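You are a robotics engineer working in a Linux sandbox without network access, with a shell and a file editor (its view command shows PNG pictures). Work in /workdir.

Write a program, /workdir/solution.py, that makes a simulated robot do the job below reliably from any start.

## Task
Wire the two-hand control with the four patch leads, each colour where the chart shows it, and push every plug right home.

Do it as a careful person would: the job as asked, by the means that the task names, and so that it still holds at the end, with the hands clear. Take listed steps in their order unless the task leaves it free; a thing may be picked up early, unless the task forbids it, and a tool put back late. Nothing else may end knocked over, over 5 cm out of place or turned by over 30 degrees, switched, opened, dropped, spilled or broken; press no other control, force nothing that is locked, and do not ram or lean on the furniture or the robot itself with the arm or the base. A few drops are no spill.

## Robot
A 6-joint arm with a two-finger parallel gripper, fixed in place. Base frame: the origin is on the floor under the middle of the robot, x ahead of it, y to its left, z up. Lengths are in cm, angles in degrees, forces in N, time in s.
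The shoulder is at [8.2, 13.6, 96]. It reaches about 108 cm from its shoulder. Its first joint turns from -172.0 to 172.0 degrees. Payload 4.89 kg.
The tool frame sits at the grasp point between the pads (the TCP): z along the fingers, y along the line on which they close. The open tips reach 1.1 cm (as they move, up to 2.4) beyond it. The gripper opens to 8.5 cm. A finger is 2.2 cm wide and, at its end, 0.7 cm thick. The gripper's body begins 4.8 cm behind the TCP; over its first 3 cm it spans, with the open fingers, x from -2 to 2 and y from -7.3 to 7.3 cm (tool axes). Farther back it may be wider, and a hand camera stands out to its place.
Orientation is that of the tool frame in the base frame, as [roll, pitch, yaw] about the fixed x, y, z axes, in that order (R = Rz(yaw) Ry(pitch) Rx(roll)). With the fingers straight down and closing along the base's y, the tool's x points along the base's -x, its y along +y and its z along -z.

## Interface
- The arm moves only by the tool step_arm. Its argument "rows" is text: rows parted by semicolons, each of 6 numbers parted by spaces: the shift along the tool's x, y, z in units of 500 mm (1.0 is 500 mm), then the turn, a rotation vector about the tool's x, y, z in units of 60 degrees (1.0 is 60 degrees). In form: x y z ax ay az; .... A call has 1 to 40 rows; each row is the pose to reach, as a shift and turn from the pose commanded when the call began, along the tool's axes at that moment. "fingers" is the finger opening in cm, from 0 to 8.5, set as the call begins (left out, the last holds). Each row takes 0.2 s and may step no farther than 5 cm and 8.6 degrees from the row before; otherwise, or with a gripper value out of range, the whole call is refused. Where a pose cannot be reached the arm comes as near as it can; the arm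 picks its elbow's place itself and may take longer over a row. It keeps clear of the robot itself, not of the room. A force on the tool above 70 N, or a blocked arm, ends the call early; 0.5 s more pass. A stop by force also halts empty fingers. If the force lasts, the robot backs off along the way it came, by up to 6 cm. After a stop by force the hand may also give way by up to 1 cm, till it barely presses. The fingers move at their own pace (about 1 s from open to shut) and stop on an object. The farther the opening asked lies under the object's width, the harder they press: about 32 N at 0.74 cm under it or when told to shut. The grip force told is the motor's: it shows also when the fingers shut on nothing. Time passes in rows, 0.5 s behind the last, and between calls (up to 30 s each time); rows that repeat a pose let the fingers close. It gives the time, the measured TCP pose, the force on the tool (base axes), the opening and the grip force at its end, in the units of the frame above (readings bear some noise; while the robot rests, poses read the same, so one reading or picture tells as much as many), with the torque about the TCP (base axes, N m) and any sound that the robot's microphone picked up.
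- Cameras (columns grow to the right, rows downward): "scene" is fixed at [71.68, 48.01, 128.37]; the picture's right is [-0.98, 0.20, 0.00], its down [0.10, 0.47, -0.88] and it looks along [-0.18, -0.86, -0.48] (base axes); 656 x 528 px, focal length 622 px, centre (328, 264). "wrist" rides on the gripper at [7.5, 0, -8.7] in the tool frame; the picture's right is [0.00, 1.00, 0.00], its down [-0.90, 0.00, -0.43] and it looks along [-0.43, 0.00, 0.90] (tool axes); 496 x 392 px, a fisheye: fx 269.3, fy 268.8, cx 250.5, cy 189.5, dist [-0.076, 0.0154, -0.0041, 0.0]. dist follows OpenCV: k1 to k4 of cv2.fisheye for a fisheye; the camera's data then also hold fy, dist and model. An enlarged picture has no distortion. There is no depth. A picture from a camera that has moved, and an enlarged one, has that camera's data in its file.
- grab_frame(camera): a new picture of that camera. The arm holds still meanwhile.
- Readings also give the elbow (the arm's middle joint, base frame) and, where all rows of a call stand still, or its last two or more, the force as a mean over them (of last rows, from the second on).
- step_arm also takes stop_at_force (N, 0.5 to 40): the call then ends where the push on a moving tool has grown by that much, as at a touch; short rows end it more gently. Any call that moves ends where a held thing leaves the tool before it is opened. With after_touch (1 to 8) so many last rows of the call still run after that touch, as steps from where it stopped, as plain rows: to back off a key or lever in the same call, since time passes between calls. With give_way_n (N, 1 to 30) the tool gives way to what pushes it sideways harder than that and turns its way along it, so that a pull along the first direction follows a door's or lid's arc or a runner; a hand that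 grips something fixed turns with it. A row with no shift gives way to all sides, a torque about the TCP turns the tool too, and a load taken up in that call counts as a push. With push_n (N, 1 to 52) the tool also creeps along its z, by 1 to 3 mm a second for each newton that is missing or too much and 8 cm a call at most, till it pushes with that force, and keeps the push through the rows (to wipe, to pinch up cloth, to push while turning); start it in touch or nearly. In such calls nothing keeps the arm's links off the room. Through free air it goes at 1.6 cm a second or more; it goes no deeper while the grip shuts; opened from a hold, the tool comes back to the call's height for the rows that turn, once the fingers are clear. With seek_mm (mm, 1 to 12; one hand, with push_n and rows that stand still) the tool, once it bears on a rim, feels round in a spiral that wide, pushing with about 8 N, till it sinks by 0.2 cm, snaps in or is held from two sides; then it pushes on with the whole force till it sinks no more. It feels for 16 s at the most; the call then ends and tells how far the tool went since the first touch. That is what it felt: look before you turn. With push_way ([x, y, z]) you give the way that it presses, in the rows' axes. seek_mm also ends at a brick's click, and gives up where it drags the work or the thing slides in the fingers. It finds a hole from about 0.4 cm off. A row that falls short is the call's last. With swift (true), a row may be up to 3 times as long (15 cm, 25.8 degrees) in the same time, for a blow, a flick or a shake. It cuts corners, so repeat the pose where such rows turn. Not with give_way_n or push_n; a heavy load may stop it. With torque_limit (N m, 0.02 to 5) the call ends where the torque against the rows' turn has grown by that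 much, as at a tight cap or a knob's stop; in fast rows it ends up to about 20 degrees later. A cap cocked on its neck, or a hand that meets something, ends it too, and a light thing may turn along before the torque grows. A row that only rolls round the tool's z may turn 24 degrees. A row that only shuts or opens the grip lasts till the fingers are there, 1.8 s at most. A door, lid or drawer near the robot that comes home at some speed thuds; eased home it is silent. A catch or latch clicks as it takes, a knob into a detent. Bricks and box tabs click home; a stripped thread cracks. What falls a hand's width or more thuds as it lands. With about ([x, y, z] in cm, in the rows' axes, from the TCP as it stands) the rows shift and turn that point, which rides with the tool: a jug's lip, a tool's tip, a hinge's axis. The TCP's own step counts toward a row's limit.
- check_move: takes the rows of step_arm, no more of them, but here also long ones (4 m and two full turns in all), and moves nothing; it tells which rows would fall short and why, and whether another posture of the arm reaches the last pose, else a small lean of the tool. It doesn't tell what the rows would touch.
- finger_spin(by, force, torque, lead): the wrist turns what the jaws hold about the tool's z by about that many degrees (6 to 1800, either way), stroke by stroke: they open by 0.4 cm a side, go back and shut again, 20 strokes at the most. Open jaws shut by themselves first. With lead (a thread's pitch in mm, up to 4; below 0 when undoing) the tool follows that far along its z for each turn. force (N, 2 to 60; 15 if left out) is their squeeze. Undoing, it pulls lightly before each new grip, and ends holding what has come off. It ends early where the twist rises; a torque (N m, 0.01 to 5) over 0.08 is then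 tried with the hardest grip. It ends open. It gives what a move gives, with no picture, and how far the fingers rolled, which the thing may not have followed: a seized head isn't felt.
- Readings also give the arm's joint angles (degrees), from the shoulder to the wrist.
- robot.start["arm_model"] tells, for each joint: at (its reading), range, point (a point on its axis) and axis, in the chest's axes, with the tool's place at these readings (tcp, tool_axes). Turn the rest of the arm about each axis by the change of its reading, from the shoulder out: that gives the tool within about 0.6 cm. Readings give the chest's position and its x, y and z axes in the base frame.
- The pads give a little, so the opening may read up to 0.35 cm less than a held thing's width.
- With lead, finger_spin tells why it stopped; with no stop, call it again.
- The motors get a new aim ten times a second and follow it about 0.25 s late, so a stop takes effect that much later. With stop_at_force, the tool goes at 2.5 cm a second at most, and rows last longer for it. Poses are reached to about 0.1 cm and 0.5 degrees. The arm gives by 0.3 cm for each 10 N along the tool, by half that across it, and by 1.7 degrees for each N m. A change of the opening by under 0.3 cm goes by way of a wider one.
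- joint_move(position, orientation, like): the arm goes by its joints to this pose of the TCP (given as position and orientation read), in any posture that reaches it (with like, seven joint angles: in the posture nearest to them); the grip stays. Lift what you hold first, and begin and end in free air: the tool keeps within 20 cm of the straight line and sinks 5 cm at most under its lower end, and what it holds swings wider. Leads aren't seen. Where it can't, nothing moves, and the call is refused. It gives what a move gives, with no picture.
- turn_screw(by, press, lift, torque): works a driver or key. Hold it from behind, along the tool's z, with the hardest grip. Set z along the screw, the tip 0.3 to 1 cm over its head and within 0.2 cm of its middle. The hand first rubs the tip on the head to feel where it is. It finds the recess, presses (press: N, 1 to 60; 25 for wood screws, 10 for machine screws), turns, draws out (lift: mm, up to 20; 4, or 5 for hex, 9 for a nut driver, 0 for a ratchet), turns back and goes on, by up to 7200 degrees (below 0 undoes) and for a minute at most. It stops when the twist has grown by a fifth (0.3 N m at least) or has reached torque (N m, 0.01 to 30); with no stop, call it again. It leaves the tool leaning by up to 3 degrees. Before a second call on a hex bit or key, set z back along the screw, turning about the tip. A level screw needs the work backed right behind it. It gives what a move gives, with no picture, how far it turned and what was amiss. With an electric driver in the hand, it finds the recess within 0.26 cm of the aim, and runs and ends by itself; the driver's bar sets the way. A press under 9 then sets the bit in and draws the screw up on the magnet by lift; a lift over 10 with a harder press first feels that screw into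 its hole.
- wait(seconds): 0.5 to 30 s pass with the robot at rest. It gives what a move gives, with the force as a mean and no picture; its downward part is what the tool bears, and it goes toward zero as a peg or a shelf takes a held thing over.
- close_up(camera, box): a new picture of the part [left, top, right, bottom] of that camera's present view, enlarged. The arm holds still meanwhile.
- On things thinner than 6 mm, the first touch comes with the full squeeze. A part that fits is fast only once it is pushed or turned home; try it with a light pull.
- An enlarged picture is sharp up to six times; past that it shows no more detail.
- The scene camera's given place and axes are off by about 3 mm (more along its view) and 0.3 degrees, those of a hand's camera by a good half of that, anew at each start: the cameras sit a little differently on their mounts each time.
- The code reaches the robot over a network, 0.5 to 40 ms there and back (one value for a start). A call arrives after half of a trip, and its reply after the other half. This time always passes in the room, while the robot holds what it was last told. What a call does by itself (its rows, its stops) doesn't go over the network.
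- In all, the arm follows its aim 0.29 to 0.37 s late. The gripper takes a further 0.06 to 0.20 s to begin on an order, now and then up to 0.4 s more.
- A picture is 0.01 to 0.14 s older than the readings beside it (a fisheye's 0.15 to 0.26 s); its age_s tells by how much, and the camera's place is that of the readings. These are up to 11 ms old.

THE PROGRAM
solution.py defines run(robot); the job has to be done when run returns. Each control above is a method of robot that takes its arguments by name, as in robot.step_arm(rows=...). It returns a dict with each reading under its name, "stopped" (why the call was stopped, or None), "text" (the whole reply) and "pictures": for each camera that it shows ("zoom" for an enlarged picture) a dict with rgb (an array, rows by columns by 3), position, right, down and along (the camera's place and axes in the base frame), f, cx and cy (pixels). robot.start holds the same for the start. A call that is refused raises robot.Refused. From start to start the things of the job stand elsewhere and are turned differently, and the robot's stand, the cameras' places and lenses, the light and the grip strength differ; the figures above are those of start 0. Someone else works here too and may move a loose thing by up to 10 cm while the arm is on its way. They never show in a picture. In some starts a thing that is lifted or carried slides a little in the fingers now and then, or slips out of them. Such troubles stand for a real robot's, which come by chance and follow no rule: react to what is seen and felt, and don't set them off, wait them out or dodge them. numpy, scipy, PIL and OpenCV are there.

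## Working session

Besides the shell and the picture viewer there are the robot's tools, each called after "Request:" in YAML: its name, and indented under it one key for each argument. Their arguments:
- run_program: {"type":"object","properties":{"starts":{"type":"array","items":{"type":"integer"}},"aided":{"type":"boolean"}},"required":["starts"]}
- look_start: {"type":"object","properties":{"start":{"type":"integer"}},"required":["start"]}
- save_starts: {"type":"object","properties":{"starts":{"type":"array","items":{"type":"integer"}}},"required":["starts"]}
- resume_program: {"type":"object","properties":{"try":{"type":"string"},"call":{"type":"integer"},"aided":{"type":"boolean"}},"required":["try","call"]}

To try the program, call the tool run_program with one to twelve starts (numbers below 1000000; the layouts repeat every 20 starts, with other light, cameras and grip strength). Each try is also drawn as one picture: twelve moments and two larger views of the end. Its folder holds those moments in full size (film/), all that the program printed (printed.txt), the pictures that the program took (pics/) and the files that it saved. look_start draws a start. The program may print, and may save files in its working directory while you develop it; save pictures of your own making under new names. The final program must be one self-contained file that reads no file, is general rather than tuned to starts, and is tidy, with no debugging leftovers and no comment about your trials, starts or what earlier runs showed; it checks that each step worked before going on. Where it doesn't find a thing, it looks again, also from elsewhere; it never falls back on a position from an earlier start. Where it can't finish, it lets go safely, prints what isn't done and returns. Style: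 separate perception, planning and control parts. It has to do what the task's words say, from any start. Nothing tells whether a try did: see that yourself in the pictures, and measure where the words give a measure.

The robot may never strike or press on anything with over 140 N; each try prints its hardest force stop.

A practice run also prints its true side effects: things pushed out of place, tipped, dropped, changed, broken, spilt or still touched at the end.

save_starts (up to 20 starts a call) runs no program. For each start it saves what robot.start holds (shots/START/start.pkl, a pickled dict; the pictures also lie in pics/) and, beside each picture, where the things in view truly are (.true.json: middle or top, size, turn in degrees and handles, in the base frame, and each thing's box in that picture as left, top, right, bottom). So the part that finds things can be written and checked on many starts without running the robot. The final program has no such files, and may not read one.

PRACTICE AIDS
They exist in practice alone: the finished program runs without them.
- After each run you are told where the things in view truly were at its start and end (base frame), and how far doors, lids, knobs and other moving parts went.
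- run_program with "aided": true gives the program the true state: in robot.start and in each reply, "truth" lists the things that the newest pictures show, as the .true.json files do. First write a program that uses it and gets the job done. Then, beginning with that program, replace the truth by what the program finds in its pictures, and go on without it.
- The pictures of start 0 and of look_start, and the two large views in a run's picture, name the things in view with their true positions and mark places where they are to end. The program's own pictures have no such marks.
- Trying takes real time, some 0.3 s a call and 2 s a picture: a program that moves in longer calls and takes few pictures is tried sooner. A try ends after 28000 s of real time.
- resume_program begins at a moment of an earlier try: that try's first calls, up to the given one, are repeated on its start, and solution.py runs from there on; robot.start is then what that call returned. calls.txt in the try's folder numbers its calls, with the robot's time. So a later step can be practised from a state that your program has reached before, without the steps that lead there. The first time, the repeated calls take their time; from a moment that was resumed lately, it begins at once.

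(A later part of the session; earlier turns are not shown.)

Request:
run_program:
  starts: [31000,42021,53042,64063,75084,86105,97126,108147,119168,130189,141210,152231]

```text
start 31000: the program ran to its end; ended at 454 s after 232 calls; force stops 0; side effects: none; picture: runs/024_start31000/film.png
truly, at the start (base frame, cm): red patch lead middle [55.7, -12.3, 74.0]; red plug middle [66.9, -16.5, 74.6], turned -125.0 degrees; red plug middle [63.5, -21.3, 74.6], turned -125.0 degrees; yellow patch lead middle [71.9, -3.6, 74.3]; yellow plug middle [81.8, -10.2, 74.6], turned -138.0 degrees; yellow plug middle [77.3, -14.2, 74.6], turned -138.0 degrees; black patch lead middle [39.7, -37.3, 74.3]; black plug middle [49.3, -44.3, 74.6], turned -141.0 degrees; black plug middle [44.7, -48.1, 74.6], turned -141.0 degrees; blue patch lead middle [36.8, -67.0, 74.3]; blue plug middle [48.5, -69.2, 74.6], turned -115.0 degrees; blue plug middle [45.9, -74.6, 74.6], turned -115.0 degrees; black workpiece middle [86.6, -3.2, 75.2], turned -135.0 degrees; left hand button middle [74.4, -33.7, 81.6], slid to -0.0 (shut 0.0, open 0.4); brass thumb nut middle [88.9, 9.0, 75.1], turned -135.0 degrees
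truly, at the end (base frame, cm): red patch lead middle [61.0, -23.7, 76.2]; red plug middle [72.2, -28.4, 78.2], turned -135.0 degrees; red plug middle [65.7, -34.9, 78.2], turned -135.0 degrees; yellow patch lead middle [54.7, -33.5, 77.3]; yellow plug middle [52.7, -47.9, 78.2], turned -135.0 degrees; yellow plug middle [69.1, -31.5, 78.2], turned -135.0 degrees; black patch lead middle [46.8, -38.3, 76.0]; black plug middle [59.2, -41.4, 78.2], turned -135.0 degrees; black plug middle [49.6, -51.0, 78.2], turned -135.0 degrees; blue patch lead middle [52.5, -33.8, 76.4]; blue plug middle [56.1, -44.5, 78.2], turned -135.0 degrees; blue plug middle [62.6, -38.0, 78.2], turned -135.0 degrees; right hand button middle [54.9, -53.2, 81.6], slid to -0.0 (shut 0.0, open 0.4); left hand button middle [74.4, -33.7, 81.6], slid to -0.0 (shut 0.0, open 0.4)
truly, parts that move: left hand button slides from 0 (shut) to 4 (open) mm: -0 at the start, -0 to -0 on the way, -0 at the end; right hand button slides from 0 (shut) to 4 (open) mm: -0 at the start, -0 to -0 on the way, -0 at the end
The chart shows, from left to right: red, yellow, red, blue, black, blue, yellow, black
All eight plugs are right home.

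start 42021: the program ran to its end; ended at 474 s after 237 calls; force stops 0; side effects: none; picture: runs/024_start42021/film.png
truly, at the start (base frame, cm): red patch lead middle [48.8, -14.5, 74.3]; red plug middle [60.7, -13.5, 74.6], turned -100.0 degrees; red plug middle [59.7, -19.4, 74.6], turned -100.0 degrees; yellow patch lead middle [75.1, 5.0, 74.3]; yellow plug middle [83.7, -3.2, 74.6], turned -148.0 degrees; yellow plug middle [78.6, -6.3, 74.6], turned -148.0 degrees; black patch lead middle [32.9, -23.5, 74.2]; black plug middle [40.9, -32.3, 74.6], turned -152.0 degrees; black plug middle [35.7, -35.0, 74.6], turned -152.0 degrees; blue patch lead middle [25.9, -51.3, 74.3]; blue plug middle [37.8, -51.3, 74.6], turned -105.0 degrees; blue plug middle [36.3, -57.1, 74.6], turned -105.0 degrees; right hand button middle [51.3, -42.6, 81.6], slid to -0.0 (shut 0.0, open 0.4); left hand button middle [70.9, -23.1, 81.6], slid to -0.0 (shut 0.0, open 0.4); wiring chart middle [69.4, -56.3, 87.3], turned -128.0 degrees
truly, at the end (base frame, cm): red patch lead middle [57.6, -13.0, 76.2]; red plug middle [68.7, -17.7, 78.2], turned -135.0 degrees; red plug middle [62.2, -24.3, 78.2], turned -135.0 degrees; yellow patch lead middle [51.2, -22.9, 77.1]; yellow plug middle [49.1, -37.3, 78.2], turned -135.0 degrees; yellow plug middle [65.5, -20.9, 78.2], turned -135.0 degrees; black patch lead middle [43.2, -27.8, 76.0]; black plug middle [55.6, -30.8, 78.2], turned -135.0 degrees; black plug middle [46.0, -40.4, 78.2], turned -135.0 degrees; blue patch lead middle [48.9, -23.3, 76.4]; blue plug middle [52.5, -33.9, 78.2], turned -135.0 degrees; blue plug middle [59.0, -27.4, 78.2], turned -135.0 degrees; right hand button middle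 [51.3, -42.6, 81.6], slid to -0.0 (shut 0.0, open 0.4); left hand button middle [70.9, -23.1, 81.6], slid to -0.0 (shut 0.0, open 0.4)
truly, parts that move: right hand button slides from 0 (shut) to 4 (open) mm: -0 at the start, -0 to -0 on the way, -0 at the end; left hand button slides from 0 (shut) to 4 (open) mm: -0 at the start, -0 to -0 on the way, -0 at the end
The chart shows, from left to right: red, yellow, red, blue, black, blue, yellow, black
All eight plugs are right home.

start 53042: the program ran to its end; ended at 468 s after 233 calls; force stops 0; side effects: none; picture: runs/024_start53042/film.png
truly, at the start (base frame, cm): red patch lead middle [45.3, -5.1, 74.2]; red plug middle [55.3, -11.6, 74.6], turned -138.0 degrees; red plug middle [50.9, -15.6, 74.6], turned -138.0 degrees; yellow patch lead middle [78.9, -4.3, 74.3]; yellow plug middle [85.0, -14.8, 74.6], turned -169.0 degrees; yellow plug middle [79.1, -15.9, 74.6], turned -169.0 degrees; black patch lead middle [28.3, -24.9, 74.3]; black plug middle [37.5, -32.3, 74.6], turned -143.0 degrees; black plug middle [32.7, -35.9, 74.6], turned -143.0 degrees; blue patch lead middle [13.3, -52.2, 74.3]; blue plug middle [25.2, -52.6, 74.6], turned -107.0 degrees; blue plug middle [23.5, -58.3, 74.6], turned -107.0 degrees; right hand button middle [44.3, -42.6, 81.6], slid to -0.0 (shut 0.0, open 0.4); left hand button middle [63.8, -23.1, 81.6], slid to -0.0 (shut 0.0, open 0.4); wiring chart middle [64.3, -53.0, 87.3], turned -119.0 degrees
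truly, at the end (base frame, cm): red patch lead middle [50.3, -13.2, 76.2]; red plug middle [61.6, -17.8, 78.2], turned -135.0 degrees; red plug middle [55.1, -24.3, 78.2], turned -135.0 degrees; yellow patch lead middle [44.1, -22.9, 77.3]; yellow plug middle [42.1, -37.3, 78.2], turned -135.0 degrees; yellow plug middle [58.5, -20.9, 78.2], turned -135.0 degrees; black patch lead middle [36.2, -27.7, 76.0]; black plug middle [48.6, -30.8, 78.2], turned -135.0 degrees; black plug middle [39.0, -40.4, 78.2], turned -135.0 degrees; blue patch lead middle [42.0, -23.1, 76.4]; blue plug middle [45.5, -33.9, 78.2], turned -135.0 degrees; blue plug middle [52.0, -27.4, 78.2], turned -135.0 degrees; left hand button middle [63.8, -23.1, 81.6], slid to -0.0 (shut 0.0, open 0.4); right hand button middle [44.3, -42.6, 81.6], slid to -0.0 (shut 0.0, open 0.4); wiring chart middle [64.3, -53.0, 87.3], turned -119.0 degrees
truly, parts that move: right hand button slides from 0 (shut) to 4 (open) mm: -0 at the start, -0 to -0 on the way, -0 at the end; left hand button slides from 0 (shut) to 4 (open) mm: -0 at the start, -0 to -0 on the way, -0 at the end
The chart shows, from left to right: red, yellow, red, blue, black, blue, yellow, black
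All eight plugs are right home.

start 64063: the program ran to its end; ended at 475 s after 235 calls; force stops 0; side effects: none; picture: runs/024_start64063/film.png
truly, at the start (base frame, cm): red patch lead middle [52.4, -18.7, 74.2]; red plug middle [62.9, -24.3, 74.6], turned -133.0 degrees; red plug middle [58.8, -28.7, 74.6], turned -133.0 degrees; yellow patch lead middle [77.3, -21.8, 74.3]; yellow plug middle [87.5, -28.0, 74.6], turned -136.0 degrees; yellow plug middle [83.2, -32.2, 74.6], turned -136.0 degrees; black patch lead middle [29.9, -51.2, 74.3]; black plug middle [40.6, -56.5, 74.6], turned -131.0 degrees; black plug middle [36.6, -61.0, 74.6], turned -132.0 degrees; blue plug middle [31.9, -53.6, 74.6], turned -132.0 degrees; brass thumb nut middle [85.3, 5.4, 75.1], turned -135.0 degrees; black workpiece middle [83.1, -6.7, 75.2], turned -135.0 degrees; brass thumb nut middle [89.5, 9.5, 75.1], turned -135.0 degrees
truly, at the end (base frame, cm): red patch lead middle [57.4, -27.3, 76.2]; red plug middle [68.6, -31.9, 78.2], turned -135.0 degrees; red plug middle [62.1, -38.4, 78.2], turned -135.0 degrees; yellow patch lead middle [51.1, -36.9, 77.4]; yellow plug middle [49.1, -51.4, 78.2], turned -135.0 degrees; yellow plug middle [65.5, -35.0, 78.2], turned -135.0 degrees; black patch lead middle [43.2, -41.9, 76.0]; black plug middle [55.6, -44.9, 78.2], turned -135.0 degrees; black plug middle [46.0, -54.5, 78.2], turned -135.0 degrees; blue patch lead middle [49.0, -37.3, 76.4]; blue plug middle [52.5, -48.0, 78.2], turned -135.0 degrees; blue plug middle [59.0, -41.5, 78.2], turned -135.0 degrees; left hand button middle [70.8, -37.2, 81.6], slid to -0.0 (shut 0.0, open 0.4); right hand button middle [51.3, -56.7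, 81.6], slid to -0.0 (shut 0.0, open 0.4)
truly, parts that move: right hand button slides from 0 (shut) to 4 (open) mm: -0 at the start, -0 to -0 on the way, -0 at the end; left hand button slides from 0 (shut) to 4 (open) mm: -0 at the start, -0 to -0 on the way, -0 at the end
The chart shows, from left to right: red, yellow, red, blue, black, blue, yellow, black
All eight plugs are right home.

start 75084: the program ran to its end; ended at 463 s after 237 calls; force stops 0; side effects: none; picture: runs/024_start75084/film.png
truly, at the start (base frame, cm): red patch lead middle [46.3, -8.9, 74.3]; red plug middle [57.0, -14.1, 74.6], turned -131.0 degrees; red plug middle [53.1, -18.6, 74.6], turned -131.0 degrees; yellow patch lead middle [64.8, -3.3, 74.3]; yellow plug middle [72.6, -12.5, 74.6], turned -157.0 degrees; yellow plug middle [67.0, -14.9, 74.6], turned -157.0 degrees; black patch lead middle [18.6, -33.0, 74.2]; black plug middle [27.5, -40.9, 74.6], turned -146.0 degrees; black plug middle [22.5, -44.2, 74.6], turned -146.0 degrees; blue patch lead middle [15.5, -58.7, 74.3]; blue plug middle [27.4, -58.7, 74.6], turned -105.0 degrees; blue plug middle [25.8, -64.5, 74.6], turned -105.0 degrees; right hand button middle [37.2, -49.6, 81.6], slid to -0.0 (shut 0.0, open 0.4)
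truly, at the end (base frame, cm): red patch lead middle [43.2, -20.2, 76.2]; red plug middle [54.5, -24.8, 78.2], turned -135.0 degrees; red plug middle [48.0, -31.3, 78.2], turned -135.0 degrees; yellow patch lead middle [37.0, -30.0, 77.3]; yellow plug middle [35.0, -44.3, 78.2], turned -135.0 degrees; yellow plug middle [51.4, -27.9, 78.2], turned -135.0 degrees; black patch lead middle [29.1, -34.8, 76.0]; black plug middle [41.5, -37.8, 78.2], turned -135.0 degrees; black plug middle [31.9, -47.4, 78.2], turned -135.0 degrees; blue patch lead middle [34.9, -30.2, 76.4]; blue plug middle [38.4, -40.9, 78.2], turned -135.0 degrees; blue plug middle [44.9, -34.4, 78.2], turned -135.0 degrees; left hand button middle [56.7, -30.1, 81.6], slid to -0.0 (shut 0.0, open 0.4); right hand button middle [37.2, -49.6, 81.6], slid to -0.0 (shut 0.0, open 0.4)
truly, parts that move: right hand button slides from 0 (shut) to 4 (open) mm: -0 at the start, -0 to -0 on the way, -0 at the end; left hand button slides from 0 (shut) to 4 (open) mm: -0 at the start, -0 to -0 on the way, -0 at the end
The chart shows, from left to right: red, yellow, red, blue, black, blue, yellow, black
All eight plugs are right home.

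start 86105: the program ran to its end; ended at 460 s after 235 calls; force stops 0; side effects: none; picture: runs/024_start86105/film.png
truly, at the start (base frame, cm): red patch lead middle [60.6, 0.0, 74.3]; red plug middle [65.6, -10.7, 74.6], turned -170.0 degrees; red plug middle [59.7, -11.8, 74.6], turned -170.0 degrees; yellow patch lead middle [79.0, -0.2, 74.3]; yellow plug middle [87.6, -8.4, 74.6], turned -148.0 degrees; yellow plug middle [82.5, -11.6, 74.6], turned -148.0 degrees; black patch lead middle [30.6, -23.9, 74.1]; black plug middle [41.4, -28.6, 74.6], turned -128.0 degrees; black plug middle [37.8, -33.3, 74.6], turned -128.0 degrees; blue patch lead middle [28.7, -53.5, 74.3]; blue plug middle [40.0, -57.1, 74.6], turned -123.0 degrees; blue plug middle [36.8, -62.1, 74.6], turned -122.0 degrees; left hand button middle [70.9, -23.1, 81.6], slid to -0.0 (shut 0.0, open 0.4); right hand button middle [51.3, -42.6, 81.6], slid to -0.0 (shut 0.0, open 0.4)
truly, at the end (base frame, cm): red patch lead middle [57.4, -13.1, 76.1]; red plug middle [68.7, -17.7, 78.2], turned -135.0 degrees; red plug middle [62.2, -24.3, 78.2], turned -135.0 degrees; yellow patch lead middle [51.2, -23.0, 77.4]; yellow plug middle [49.1, -37.3, 78.2], turned -135.0 degrees; yellow plug middle [65.5, -20.9, 78.2], turned -135.0 degrees; black patch lead middle [43.2, -27.8, 76.1]; black plug middle [55.6, -30.8, 78.2], turned -135.0 degrees; black plug middle [46.0, -40.4, 78.2], turned -135.0 degrees; blue patch lead middle [49.1, -23.1, 76.4]; blue plug middle [52.5, -33.9, 78.2], turned -135.0 degrees; blue plug middle [59.0, -27.4, 78.2], turned -135.0 degrees; right hand button middle [51.3, -42.6, 81.6], slid to -0.0 (shut 0.0, open 0.4); left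 hand button middle [70.9, -23.1, 81.6], slid to -0.0 (shut 0.0, open 0.4)
truly, parts that move: left hand button slides from 0 (shut) to 4 (open) mm: -0 at the start, -0 to -0 on the way, -0 at the end; right hand button slides from 0 (shut) to 4 (open) mm: -0 at the start, -0 to -0 on the way, -0 at the end
The chart shows, from left to right: red, yellow, red, blue, black, blue, yellow, black
All eight plugs are right home.

start 97126: the program ran to its end; ended at 461 s after 234 calls; force stops 0; side effects: none; picture: runs/024_start97126/film.png
truly, at the start (base frame, cm): red patch lead middle [51.8, -8.6, 74.0]; red plug middle [62.6, -13.4, 74.6], turned -128.0 degrees; red plug middle [59.0, -18.0, 74.6], turned -128.0 degrees; yellow patch lead middle [68.5, -14.6, 74.3]; yellow plug middle [79.1, -17.9, 74.6], turned -111.0 degrees; yellow plug middle [76.9, -23.5, 74.6], turned -111.0 degrees; black patch lead middle [33.1, -33.5, 74.3]; black plug middle [40.2, -43.0, 74.6], turned -158.0 degrees; black plug middle [34.6, -45.3, 74.6], turned -158.0 degrees; blue patch lead middle [19.8, -51.1, 74.3]; blue plug middle [30.0, -57.1, 74.6], turned -135.0 degrees; blue plug middle [25.7, -61.3, 74.6], turned -135.0 degrees; right hand button middle [47.8, -53.2, 81.6], slid to -0.0 (shut 0.0, open 0.4); left hand button middle [67.3, -33.7, 81.6], slid to -0.0 (shut 0.0, open 0.4)
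truly, at the end (base frame, cm): red patch lead middle [53.8, -23.9, 76.1]; red plug middle [65.1, -28.4, 78.2], turned -135.0 degrees; red plug middle [58.6, -34.9, 78.2], turned -135.0 degrees; yellow patch lead middle [47.6, -33.7, 77.5]; yellow plug middle [45.6, -47.9, 78.2], turned -135.0 degrees; yellow plug middle [62.0, -31.5, 78.2], turned -135.0 degrees; black patch lead middle [39.7, -38.4, 76.0]; black plug middle [52.1, -41.4, 78.2], turned -135.0 degrees; black plug middle [42.5, -51.0, 78.2], turned -135.0 degrees; blue patch lead middle [45.4, -33.8, 76.4]; blue plug middle [49.0, -44.5, 78.2], turned -135.0 degrees; blue plug middle [55.5, -38.0, 78.2], turned -135.0 degrees; right hand button middle [47.8, -53.2, 81.6], slid to -0.0 (shut 0.0, open 0.4); left hand button middle [67.3, -33.7, 81.6], slid to -0.0 (shut 0.0, open 0.4); wiring chart middle [77.5, -52.4, 87.3], turned -137.0 degrees
truly, parts that move: right hand button slides from 0 (shut) to 4 (open) mm: -0 at the start, -0 to -0 on the way, -0 at the end; left hand button slides from 0 (shut) to 4 (open) mm: -0 at the start, -0 to -0 on the way, -0 at the end
The chart shows, from left to right: red, yellow, red, blue, black, blue, yellow, black
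All eight plugs are right home.

start 108147: the program ran to its end; ended at 590 s after 268 calls; force stops 0; side effects: none; picture: runs/024_start108147/film.png
truly, at the start (base frame, cm): red patch lead middle [72.9, -7.5, 74.3]; red plug middle [81.4, -15.8, 74.6], turned -149.0 degrees; red plug middle [76.2, -18.9, 74.6], turned -149.0 degrees; yellow patch lead middle [82.6, -13.1, 74.3]; yellow plug middle [91.2, -18.3, 74.6], turned -114.0 degrees; yellow plug middle [88.7, -23.7, 74.6], turned -114.0 degrees; black patch lead middle [33.8, -37.9, 74.2]; black plug middle [43.3, -45.0, 74.6], turned -141.0 degrees; black plug middle [38.7, -48.7, 74.6], turned -141.0 degrees; blue patch lead middle [33.8, -50.9, 74.3]; blue plug middle [40.4, -60.8, 74.6], turned -162.0 degrees; blue plug middle [34.7, -62.7, 74.6], turned -162.0 degrees; left hand button middle [77.9, -30.1, 81.6], slid to -0.0 (shut 0.0, open 0.4); right hand button middle [58.4, -49.7, 81.6], slid to -0.0 (shut 0.0, open 0.4)
truly, at the end (base frame, cm): red patch lead middle [65.5, -20.9, 76.1]; red plug middle [69.2, -31.3, 78.2], turned -135.0 degrees; red plug middle [75.7, -24.8, 78.2], turned -135.0 degrees; yellow patch lead middle [58.7, -30.4, 77.8]; yellow plug middle [56.2, -44.3, 78.2], turned -135.0 degrees; yellow plug middle [72.6, -27.9, 78.2], turned -135.0 degrees; black patch lead middle [50.3, -34.8, 76.0]; black plug middle [62.7, -37.8, 78.2], turned -135.0 degrees; black plug middle [53.1, -47.5, 78.2], turned -135.0 degrees; blue patch lead middle [56.1, -30.3, 76.4]; blue plug middle [59.6, -40.9, 78.2], turned -135.0 degrees; blue plug middle [66.1, -34.4, 78.2], turned -135.0 degrees; left hand button middle [77.9, -30.1, 81.6], slid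 to -0.0 (shut 0.0, open 0.4); right hand button middle [58.4, -49.7, 81.6], slid to -0.0 (shut 0.0, open 0.4); wiring chart middle [73.9, -62.0, 87.3], turned -137.0 degrees
truly, parts that move: left hand button slides from 0 (shut) to 4 (open) mm: -0 at the start, -0 to -0 on the way, -0 at the end; right hand button slides from 0 (shut) to 4 (open) mm: -0 at the start, -0 to -0 on the way, -0 at the end
The chart shows, from left to right: red, yellow, red, blue, black, blue, yellow, black
All eight plugs are right home.

start 119168: the program ran to its end; ended at 450 s after 231 calls; force stops 0; side effects: none; picture: runs/024_start119168/film.png
truly, at the start (base frame, cm): red patch lead middle [43.4, -22.2, 74.2]; red plug middle [53.8, -28.1, 74.6], turned -135.0 degrees; red plug middle [49.5, -32.4, 74.6], turned -135.0 degrees; yellow patch lead middle [67.0, -17.9, 74.3]; yellow plug middle [78.2, -22.0, 74.6], turned -124.0 degrees; yellow plug middle [74.8, -26.9, 74.6], turned -124.0 degrees; black patch lead middle [31.8, -37.5, 74.3]; black plug middle [38.9, -47.0, 74.6], turned -158.0 degrees; black plug middle [33.4, -49.3, 74.6], turned -158.0 degrees; blue patch lead middle [20.0, -67.8, 74.3]; blue plug middle [31.9, -67.4, 74.6], turned -103.0 degrees; blue plug middle [30.5, -73.2, 74.6], turned -103.0 degrees; right hand button middle [44.3, -56.7, 81.6], slid to -0.0 (shut 0.0, open 0.4)
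truly, at the end (base frame, cm): red patch lead middle [50.5, -27.2, 76.2]; red plug middle [61.6, -31.9, 78.2], turned -135.0 degrees; red plug middle [55.1, -38.4, 78.2], turned -135.0 degrees; yellow patch lead middle [44.1, -37.0, 77.2]; yellow plug middle [42.1, -51.4, 78.2], turned -135.0 degrees; yellow plug middle [58.5, -35.0, 78.2], turned -135.0 degrees; black patch lead middle [36.2, -41.9, 76.0]; black plug middle [48.6, -44.9, 78.2], turned -135.0 degrees; black plug middle [39.0, -54.5, 78.2], turned -135.0 degrees; blue patch lead middle [41.7, -37.5, 76.5]; blue plug middle [45.5, -48.0, 78.2], turned -135.0 degrees; blue plug middle [52.0, -41.5, 78.2], turned -135.0 degrees; left hand button middle [63.8, -37.2, 81.6], slid to -0.0 (shut 0.0, open 0.4); right hand button middle [44.3, -56.7, 81.6], slid to -0.0 (shut 0.0, open 0.4); wiring chart middle [76.2, -53.3, 87.3], turned -127.0 degrees
truly, parts that move: right hand button slides from 0 (shut) to 4 (open) mm: -0 at the start, -0 to -0 on the way, -0 at the end; left hand button slides from 0 (shut) to 4 (open) mm: -0 at the start, -0 to -0 on the way, -0 at the end
The chart shows, from left to right: red, yellow, red, blue, black, blue, yellow, black
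All eight plugs are right home.

start 130189: the program ran to its end; ended at 461 s after 228 calls; force stops 0; side effects: none; picture: runs/024_start130189/film.png
truly, at the start (base frame, cm): red patch lead middle [49.3, -5.4, 74.1]; red plug middle [58.9, -12.5, 74.6], turned -141.0 degrees; red plug middle [54.3, -16.2, 74.6], turned -141.0 degrees; yellow patch lead middle [64.3, -3.4, 74.3]; yellow plug middle [74.8, -8.9, 74.6], turned -132.0 degrees; yellow plug middle [70.8, -13.3, 74.6], turned -132.0 degrees; black patch lead middle [18.9, -33.7, 73.9]; black plug middle [28.2, -41.0, 74.6], turned -143.0 degrees; black plug middle [23.5, -44.6, 74.6], turned -143.0 degrees; blue patch lead middle [26.0, -50.2, 74.3]; blue plug middle [36.2, -56.9, 74.6], turned -151.0 degrees; blue plug middle [31.0, -59.8, 74.6], turned -151.0 degrees; black workpiece middle [76.0, 0.3, 75.2], turned -135.0 degrees; brass thumb nut middle [78.3, 12.5, 75.1], turned -135.0 degrees; silver workpiece middle [82.0, 5.6, 75.2], turned -135.0 degrees; brass thumb nut middle [82.4, 16.6, 75.1], turned -135.0 degrees
truly, at the end (base frame, cm): red patch lead middle [50.3, -20.2, 76.1]; red plug middle [61.6, -24.8, 78.2], turned -135.0 degrees; red plug middle [55.1, -31.3, 78.2], turned -135.0 degrees; yellow patch lead middle [44.1, -30.0, 77.2]; yellow plug middle [42.1, -44.3, 78.2], turned -135.0 degrees; yellow plug middle [58.5, -27.9, 78.2], turned -135.0 degrees; black patch lead middle [36.5, -34.5, 76.1]; black plug middle [48.6, -37.8, 78.2], turned -135.0 degrees; black plug middle [39.0, -47.4, 78.2], turned -135.0 degrees; blue patch lead middle [40.2, -32.1, 77.0]; blue plug middle [52.0, -34.4, 78.2], turned 46.0 degrees; blue plug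 middle [45.5, -40.9, 78.2], turned -135.0 degrees; left hand button middle [63.8, -30.1, 81.6], slid to -0.0 (shut 0.0, open 0.4); right hand button middle [44.3, -49.6, 81.6], slid to -0.0 (shut 0.0, open 0.4)
truly, parts that move: left hand button slides from 0 (shut) to 4 (open) mm: -0 at the start, -0 to -0 on the way, -0 at the end; right hand button slides from 0 (shut) to 4 (open) mm: -0 at the start, -0 to -0 on the way, -0 at the end
The chart shows, from left to right: red, yellow, red, blue, black, blue, yellow, black
All eight plugs are right home.

start 141210: the program ran to its end; ended at 468 s after 236 calls; force stops 0; side effects: none; picture: runs/024_start141210/film.png
truly, at the start (base frame, cm): red patch lead middle [35.5, -9.4, 73.8]; red plug middle [45.8, -15.3, 74.6], turned -135.0 degrees; red plug middle [41.6, -19.5, 74.6], turned -135.0 degrees; yellow patch lead middle [59.1, -11.0, 74.3]; yellow plug middle [70.0, -15.8, 74.6], turned -128.0 degrees; yellow plug middle [66.3, -20.5, 74.6], turned -128.0 degrees; black patch lead middle [14.9, -41.5, 74.3]; black plug middle [26.2, -45.4, 74.6], turned -124.0 degrees; black plug middle [22.8, -50.4, 74.6], turned -124.0 degrees; blue patch lead middle [19.4, -62.4, 74.3]; blue plug middle [24.6, -73.1, 74.6], turned -169.0 degrees; blue plug middle [18.8, -74.3, 74.6], turned -169.0 degrees; left hand button middle [53.2, -33.7, 81.6], slid to -0.0 (shut 0.0, open 0.4); wiring chart middle [63.6, -52.8, 87.3], turned -118.0 degrees; red workpiece middle [71.4, -8.5, 75.2], turned -135.0 degrees; black workpiece middle [65.4, -3.2, 75.2], turned -135.0 degrees
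truly, at the end (base frame, cm): red patch lead middle [39.8, -23.8, 76.1]; red plug middle [51.0, -28.4, 78.2], turned -135.0 degrees; red plug middle [44.5, -34.9, 78.2], turned -135.0 degrees; yellow patch lead middle [33.5, -33.6, 77.1]; yellow plug middle [31.5, -47.9, 78.2], turned -135.0 degrees; yellow plug middle [47.9, -31.5, 78.2], turned -135.0 degrees; black patch lead middle [25.5, -38.4, 76.0]; black plug middle [38.0, -41.4, 78.2], turned -135.0 degrees; black plug middle [28.3, -51.0, 78.2], turned -135.0 degrees; blue patch lead middle [31.3, -33.9, 76.4]; blue plug middle [34.9, -44.5, 78.2], turned -135.0 degrees; blue plug middle [41.4, -38.0, 78.2], turned -135.0 degrees; right hand button middle [33.6, -53.2, 81.6], slid to -0.0 (shut 0.0, open 0.4); left hand button middle [53.2, -33.7, 81.6], slid to -0.0 (shut 0.0, open 0.4); wiring chart middle [63.6, -52.8, 87.3], turned -118.0 degrees
truly, parts that move: left hand button slides from 0 (shut) to 4 (open) mm: -0 at the start, -0 to -0 on the way, -0 at the end; right hand button slides from 0 (shut) to 4 (open) mm: -0 at the start, -0 to -0 on the way, -0 at the end
The chart shows, from left to right: red, yellow, red, blue, black, blue, yellow, black
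All eight plugs are right home.

start 152231: the program ran to its end; ended at 472 s after 241 calls; force stops 0; side effects: none; picture: runs/024_start152231/film.png
truly, at the start (base frame, cm): red patch lead middle [57.0, -18.1, 74.3]; red plug middle [68.9, -19.5, 74.6], turned -111.0 degrees; red plug middle [66.7, -25.1, 74.6], turned -111.0 degrees; yellow patch lead middle [77.3, -10.8, 74.3]; yellow plug middle [85.6, -19.4, 74.6], turned -150.0 degrees; yellow plug middle [80.4, -22.3, 74.6], turned -150.0 degrees; black patch lead middle [35.8, -36.4, 74.2]; black plug middle [44.4, -44.6, 74.6], turned -149.0 degrees; black plug middle [39.3, -47.7, 74.6], turned -149.0 degrees; blue patch lead middle [36.8, -63.0, 74.3]; blue plug middle [48.5, -64.9, 74.6], turned -114.0 degrees; blue plug middle [46.1, -70.3, 74.6], turned -114.0 degrees; right hand button middle [54.9, -53.2, 81.6], slid to -0.0 (shut 0.0, open 0.4)
truly, at the end (base frame, cm): red patch lead middle [61.0, -23.8, 76.0]; red plug middle [72.2, -28.4, 78.2], turned -135.0 degrees; red plug middle [65.7, -34.9, 78.2], turned -135.0 degrees; yellow patch lead middle [54.7, -33.4, 77.2]; yellow plug middle [52.7, -47.9, 78.2], turned -135.0 degrees; yellow plug middle [69.1, -31.5, 78.2], turned -135.0 degrees; black patch lead middle [46.8, -38.3, 76.0]; black plug middle [59.2, -41.4, 78.2], turned -135.0 degrees; black plug middle [49.6, -51.0, 78.2], turned -135.0 degrees; blue patch lead middle [52.6, -33.8, 76.4]; blue plug middle [56.1, -44.5, 78.2], turned -135.0 degrees; blue plug middle [62.6, -38.0, 78.2], turned -135.0 degrees; left hand button middle [74.4, -33.7, 81.6], slid to -0.0 (shut 0.0, open 0.4); right hand button middle [54.9, -53.2, 81.6],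 slid to -0.0 (shut 0.0, open 0.4)
truly, parts that move: right hand button slides from 0 (shut) to 4 (open) mm: -0 at the start, -0 to -0 on the way, -0 at the end; left hand button slides from 0 (shut) to 4 (open) mm: -0 at the start, -0 to -0 on the way, -0 at the end
The chart shows, from left to right: red, yellow, red, blue, black, blue, yellow, black
All eight plugs are right home.
```

```bash
cd /workdir; ls runs/024_start108147 runs/024_start108147/film; cat > dev/t46.py <<'E'
import sys,glob,cv2,numpy as np
rows=[]
for d in sorted(glob.glob(f'/workdir/runs/{sys.argv[1]}_*'),key=lambda d:int(d.split('start')[-1])):
    ims=[cv2.resize(cv2.imread(f),(300,300),interpolation=cv2.INTER_AREA)[60:300,105:195] for f in sorted(glob.glob(d+'/pics/*_zoom.png'))[-8:]]
    im=np.clip(np.hstack(ims)*1.25,0,255).astype(np.uint8); cv2.putText(im,d.split('start')[-1],(2,14),0,0.5,(255,255,255),1)
    rows.append(cv2.copyMakeBorder(im,0,4,0,12,cv2.BORDER_CONSTANT))
if len(rows)%2: rows.append(rows[0]*0)
cv2.imwrite('/workdir/v/ends_%s.png'%sys.argv[1],np.vstack([np.hstack(rows[k:k+2]) for k in range(0,len(rows),2)]))
E
python3 dev/t46.py 024
```

```text
runs/024_start108147:
calls.txt
film
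film.png
pics
printed.txt
solution.py

runs/024_start108147/film:
00_0s.png
01_21s.png
02_49s.png
03_76s.png
04_99s.png
05_161s.png
06_210s.png
07_280s.png
08_331s.png
09_401s.png
10_520s.png
11_590s.png
```

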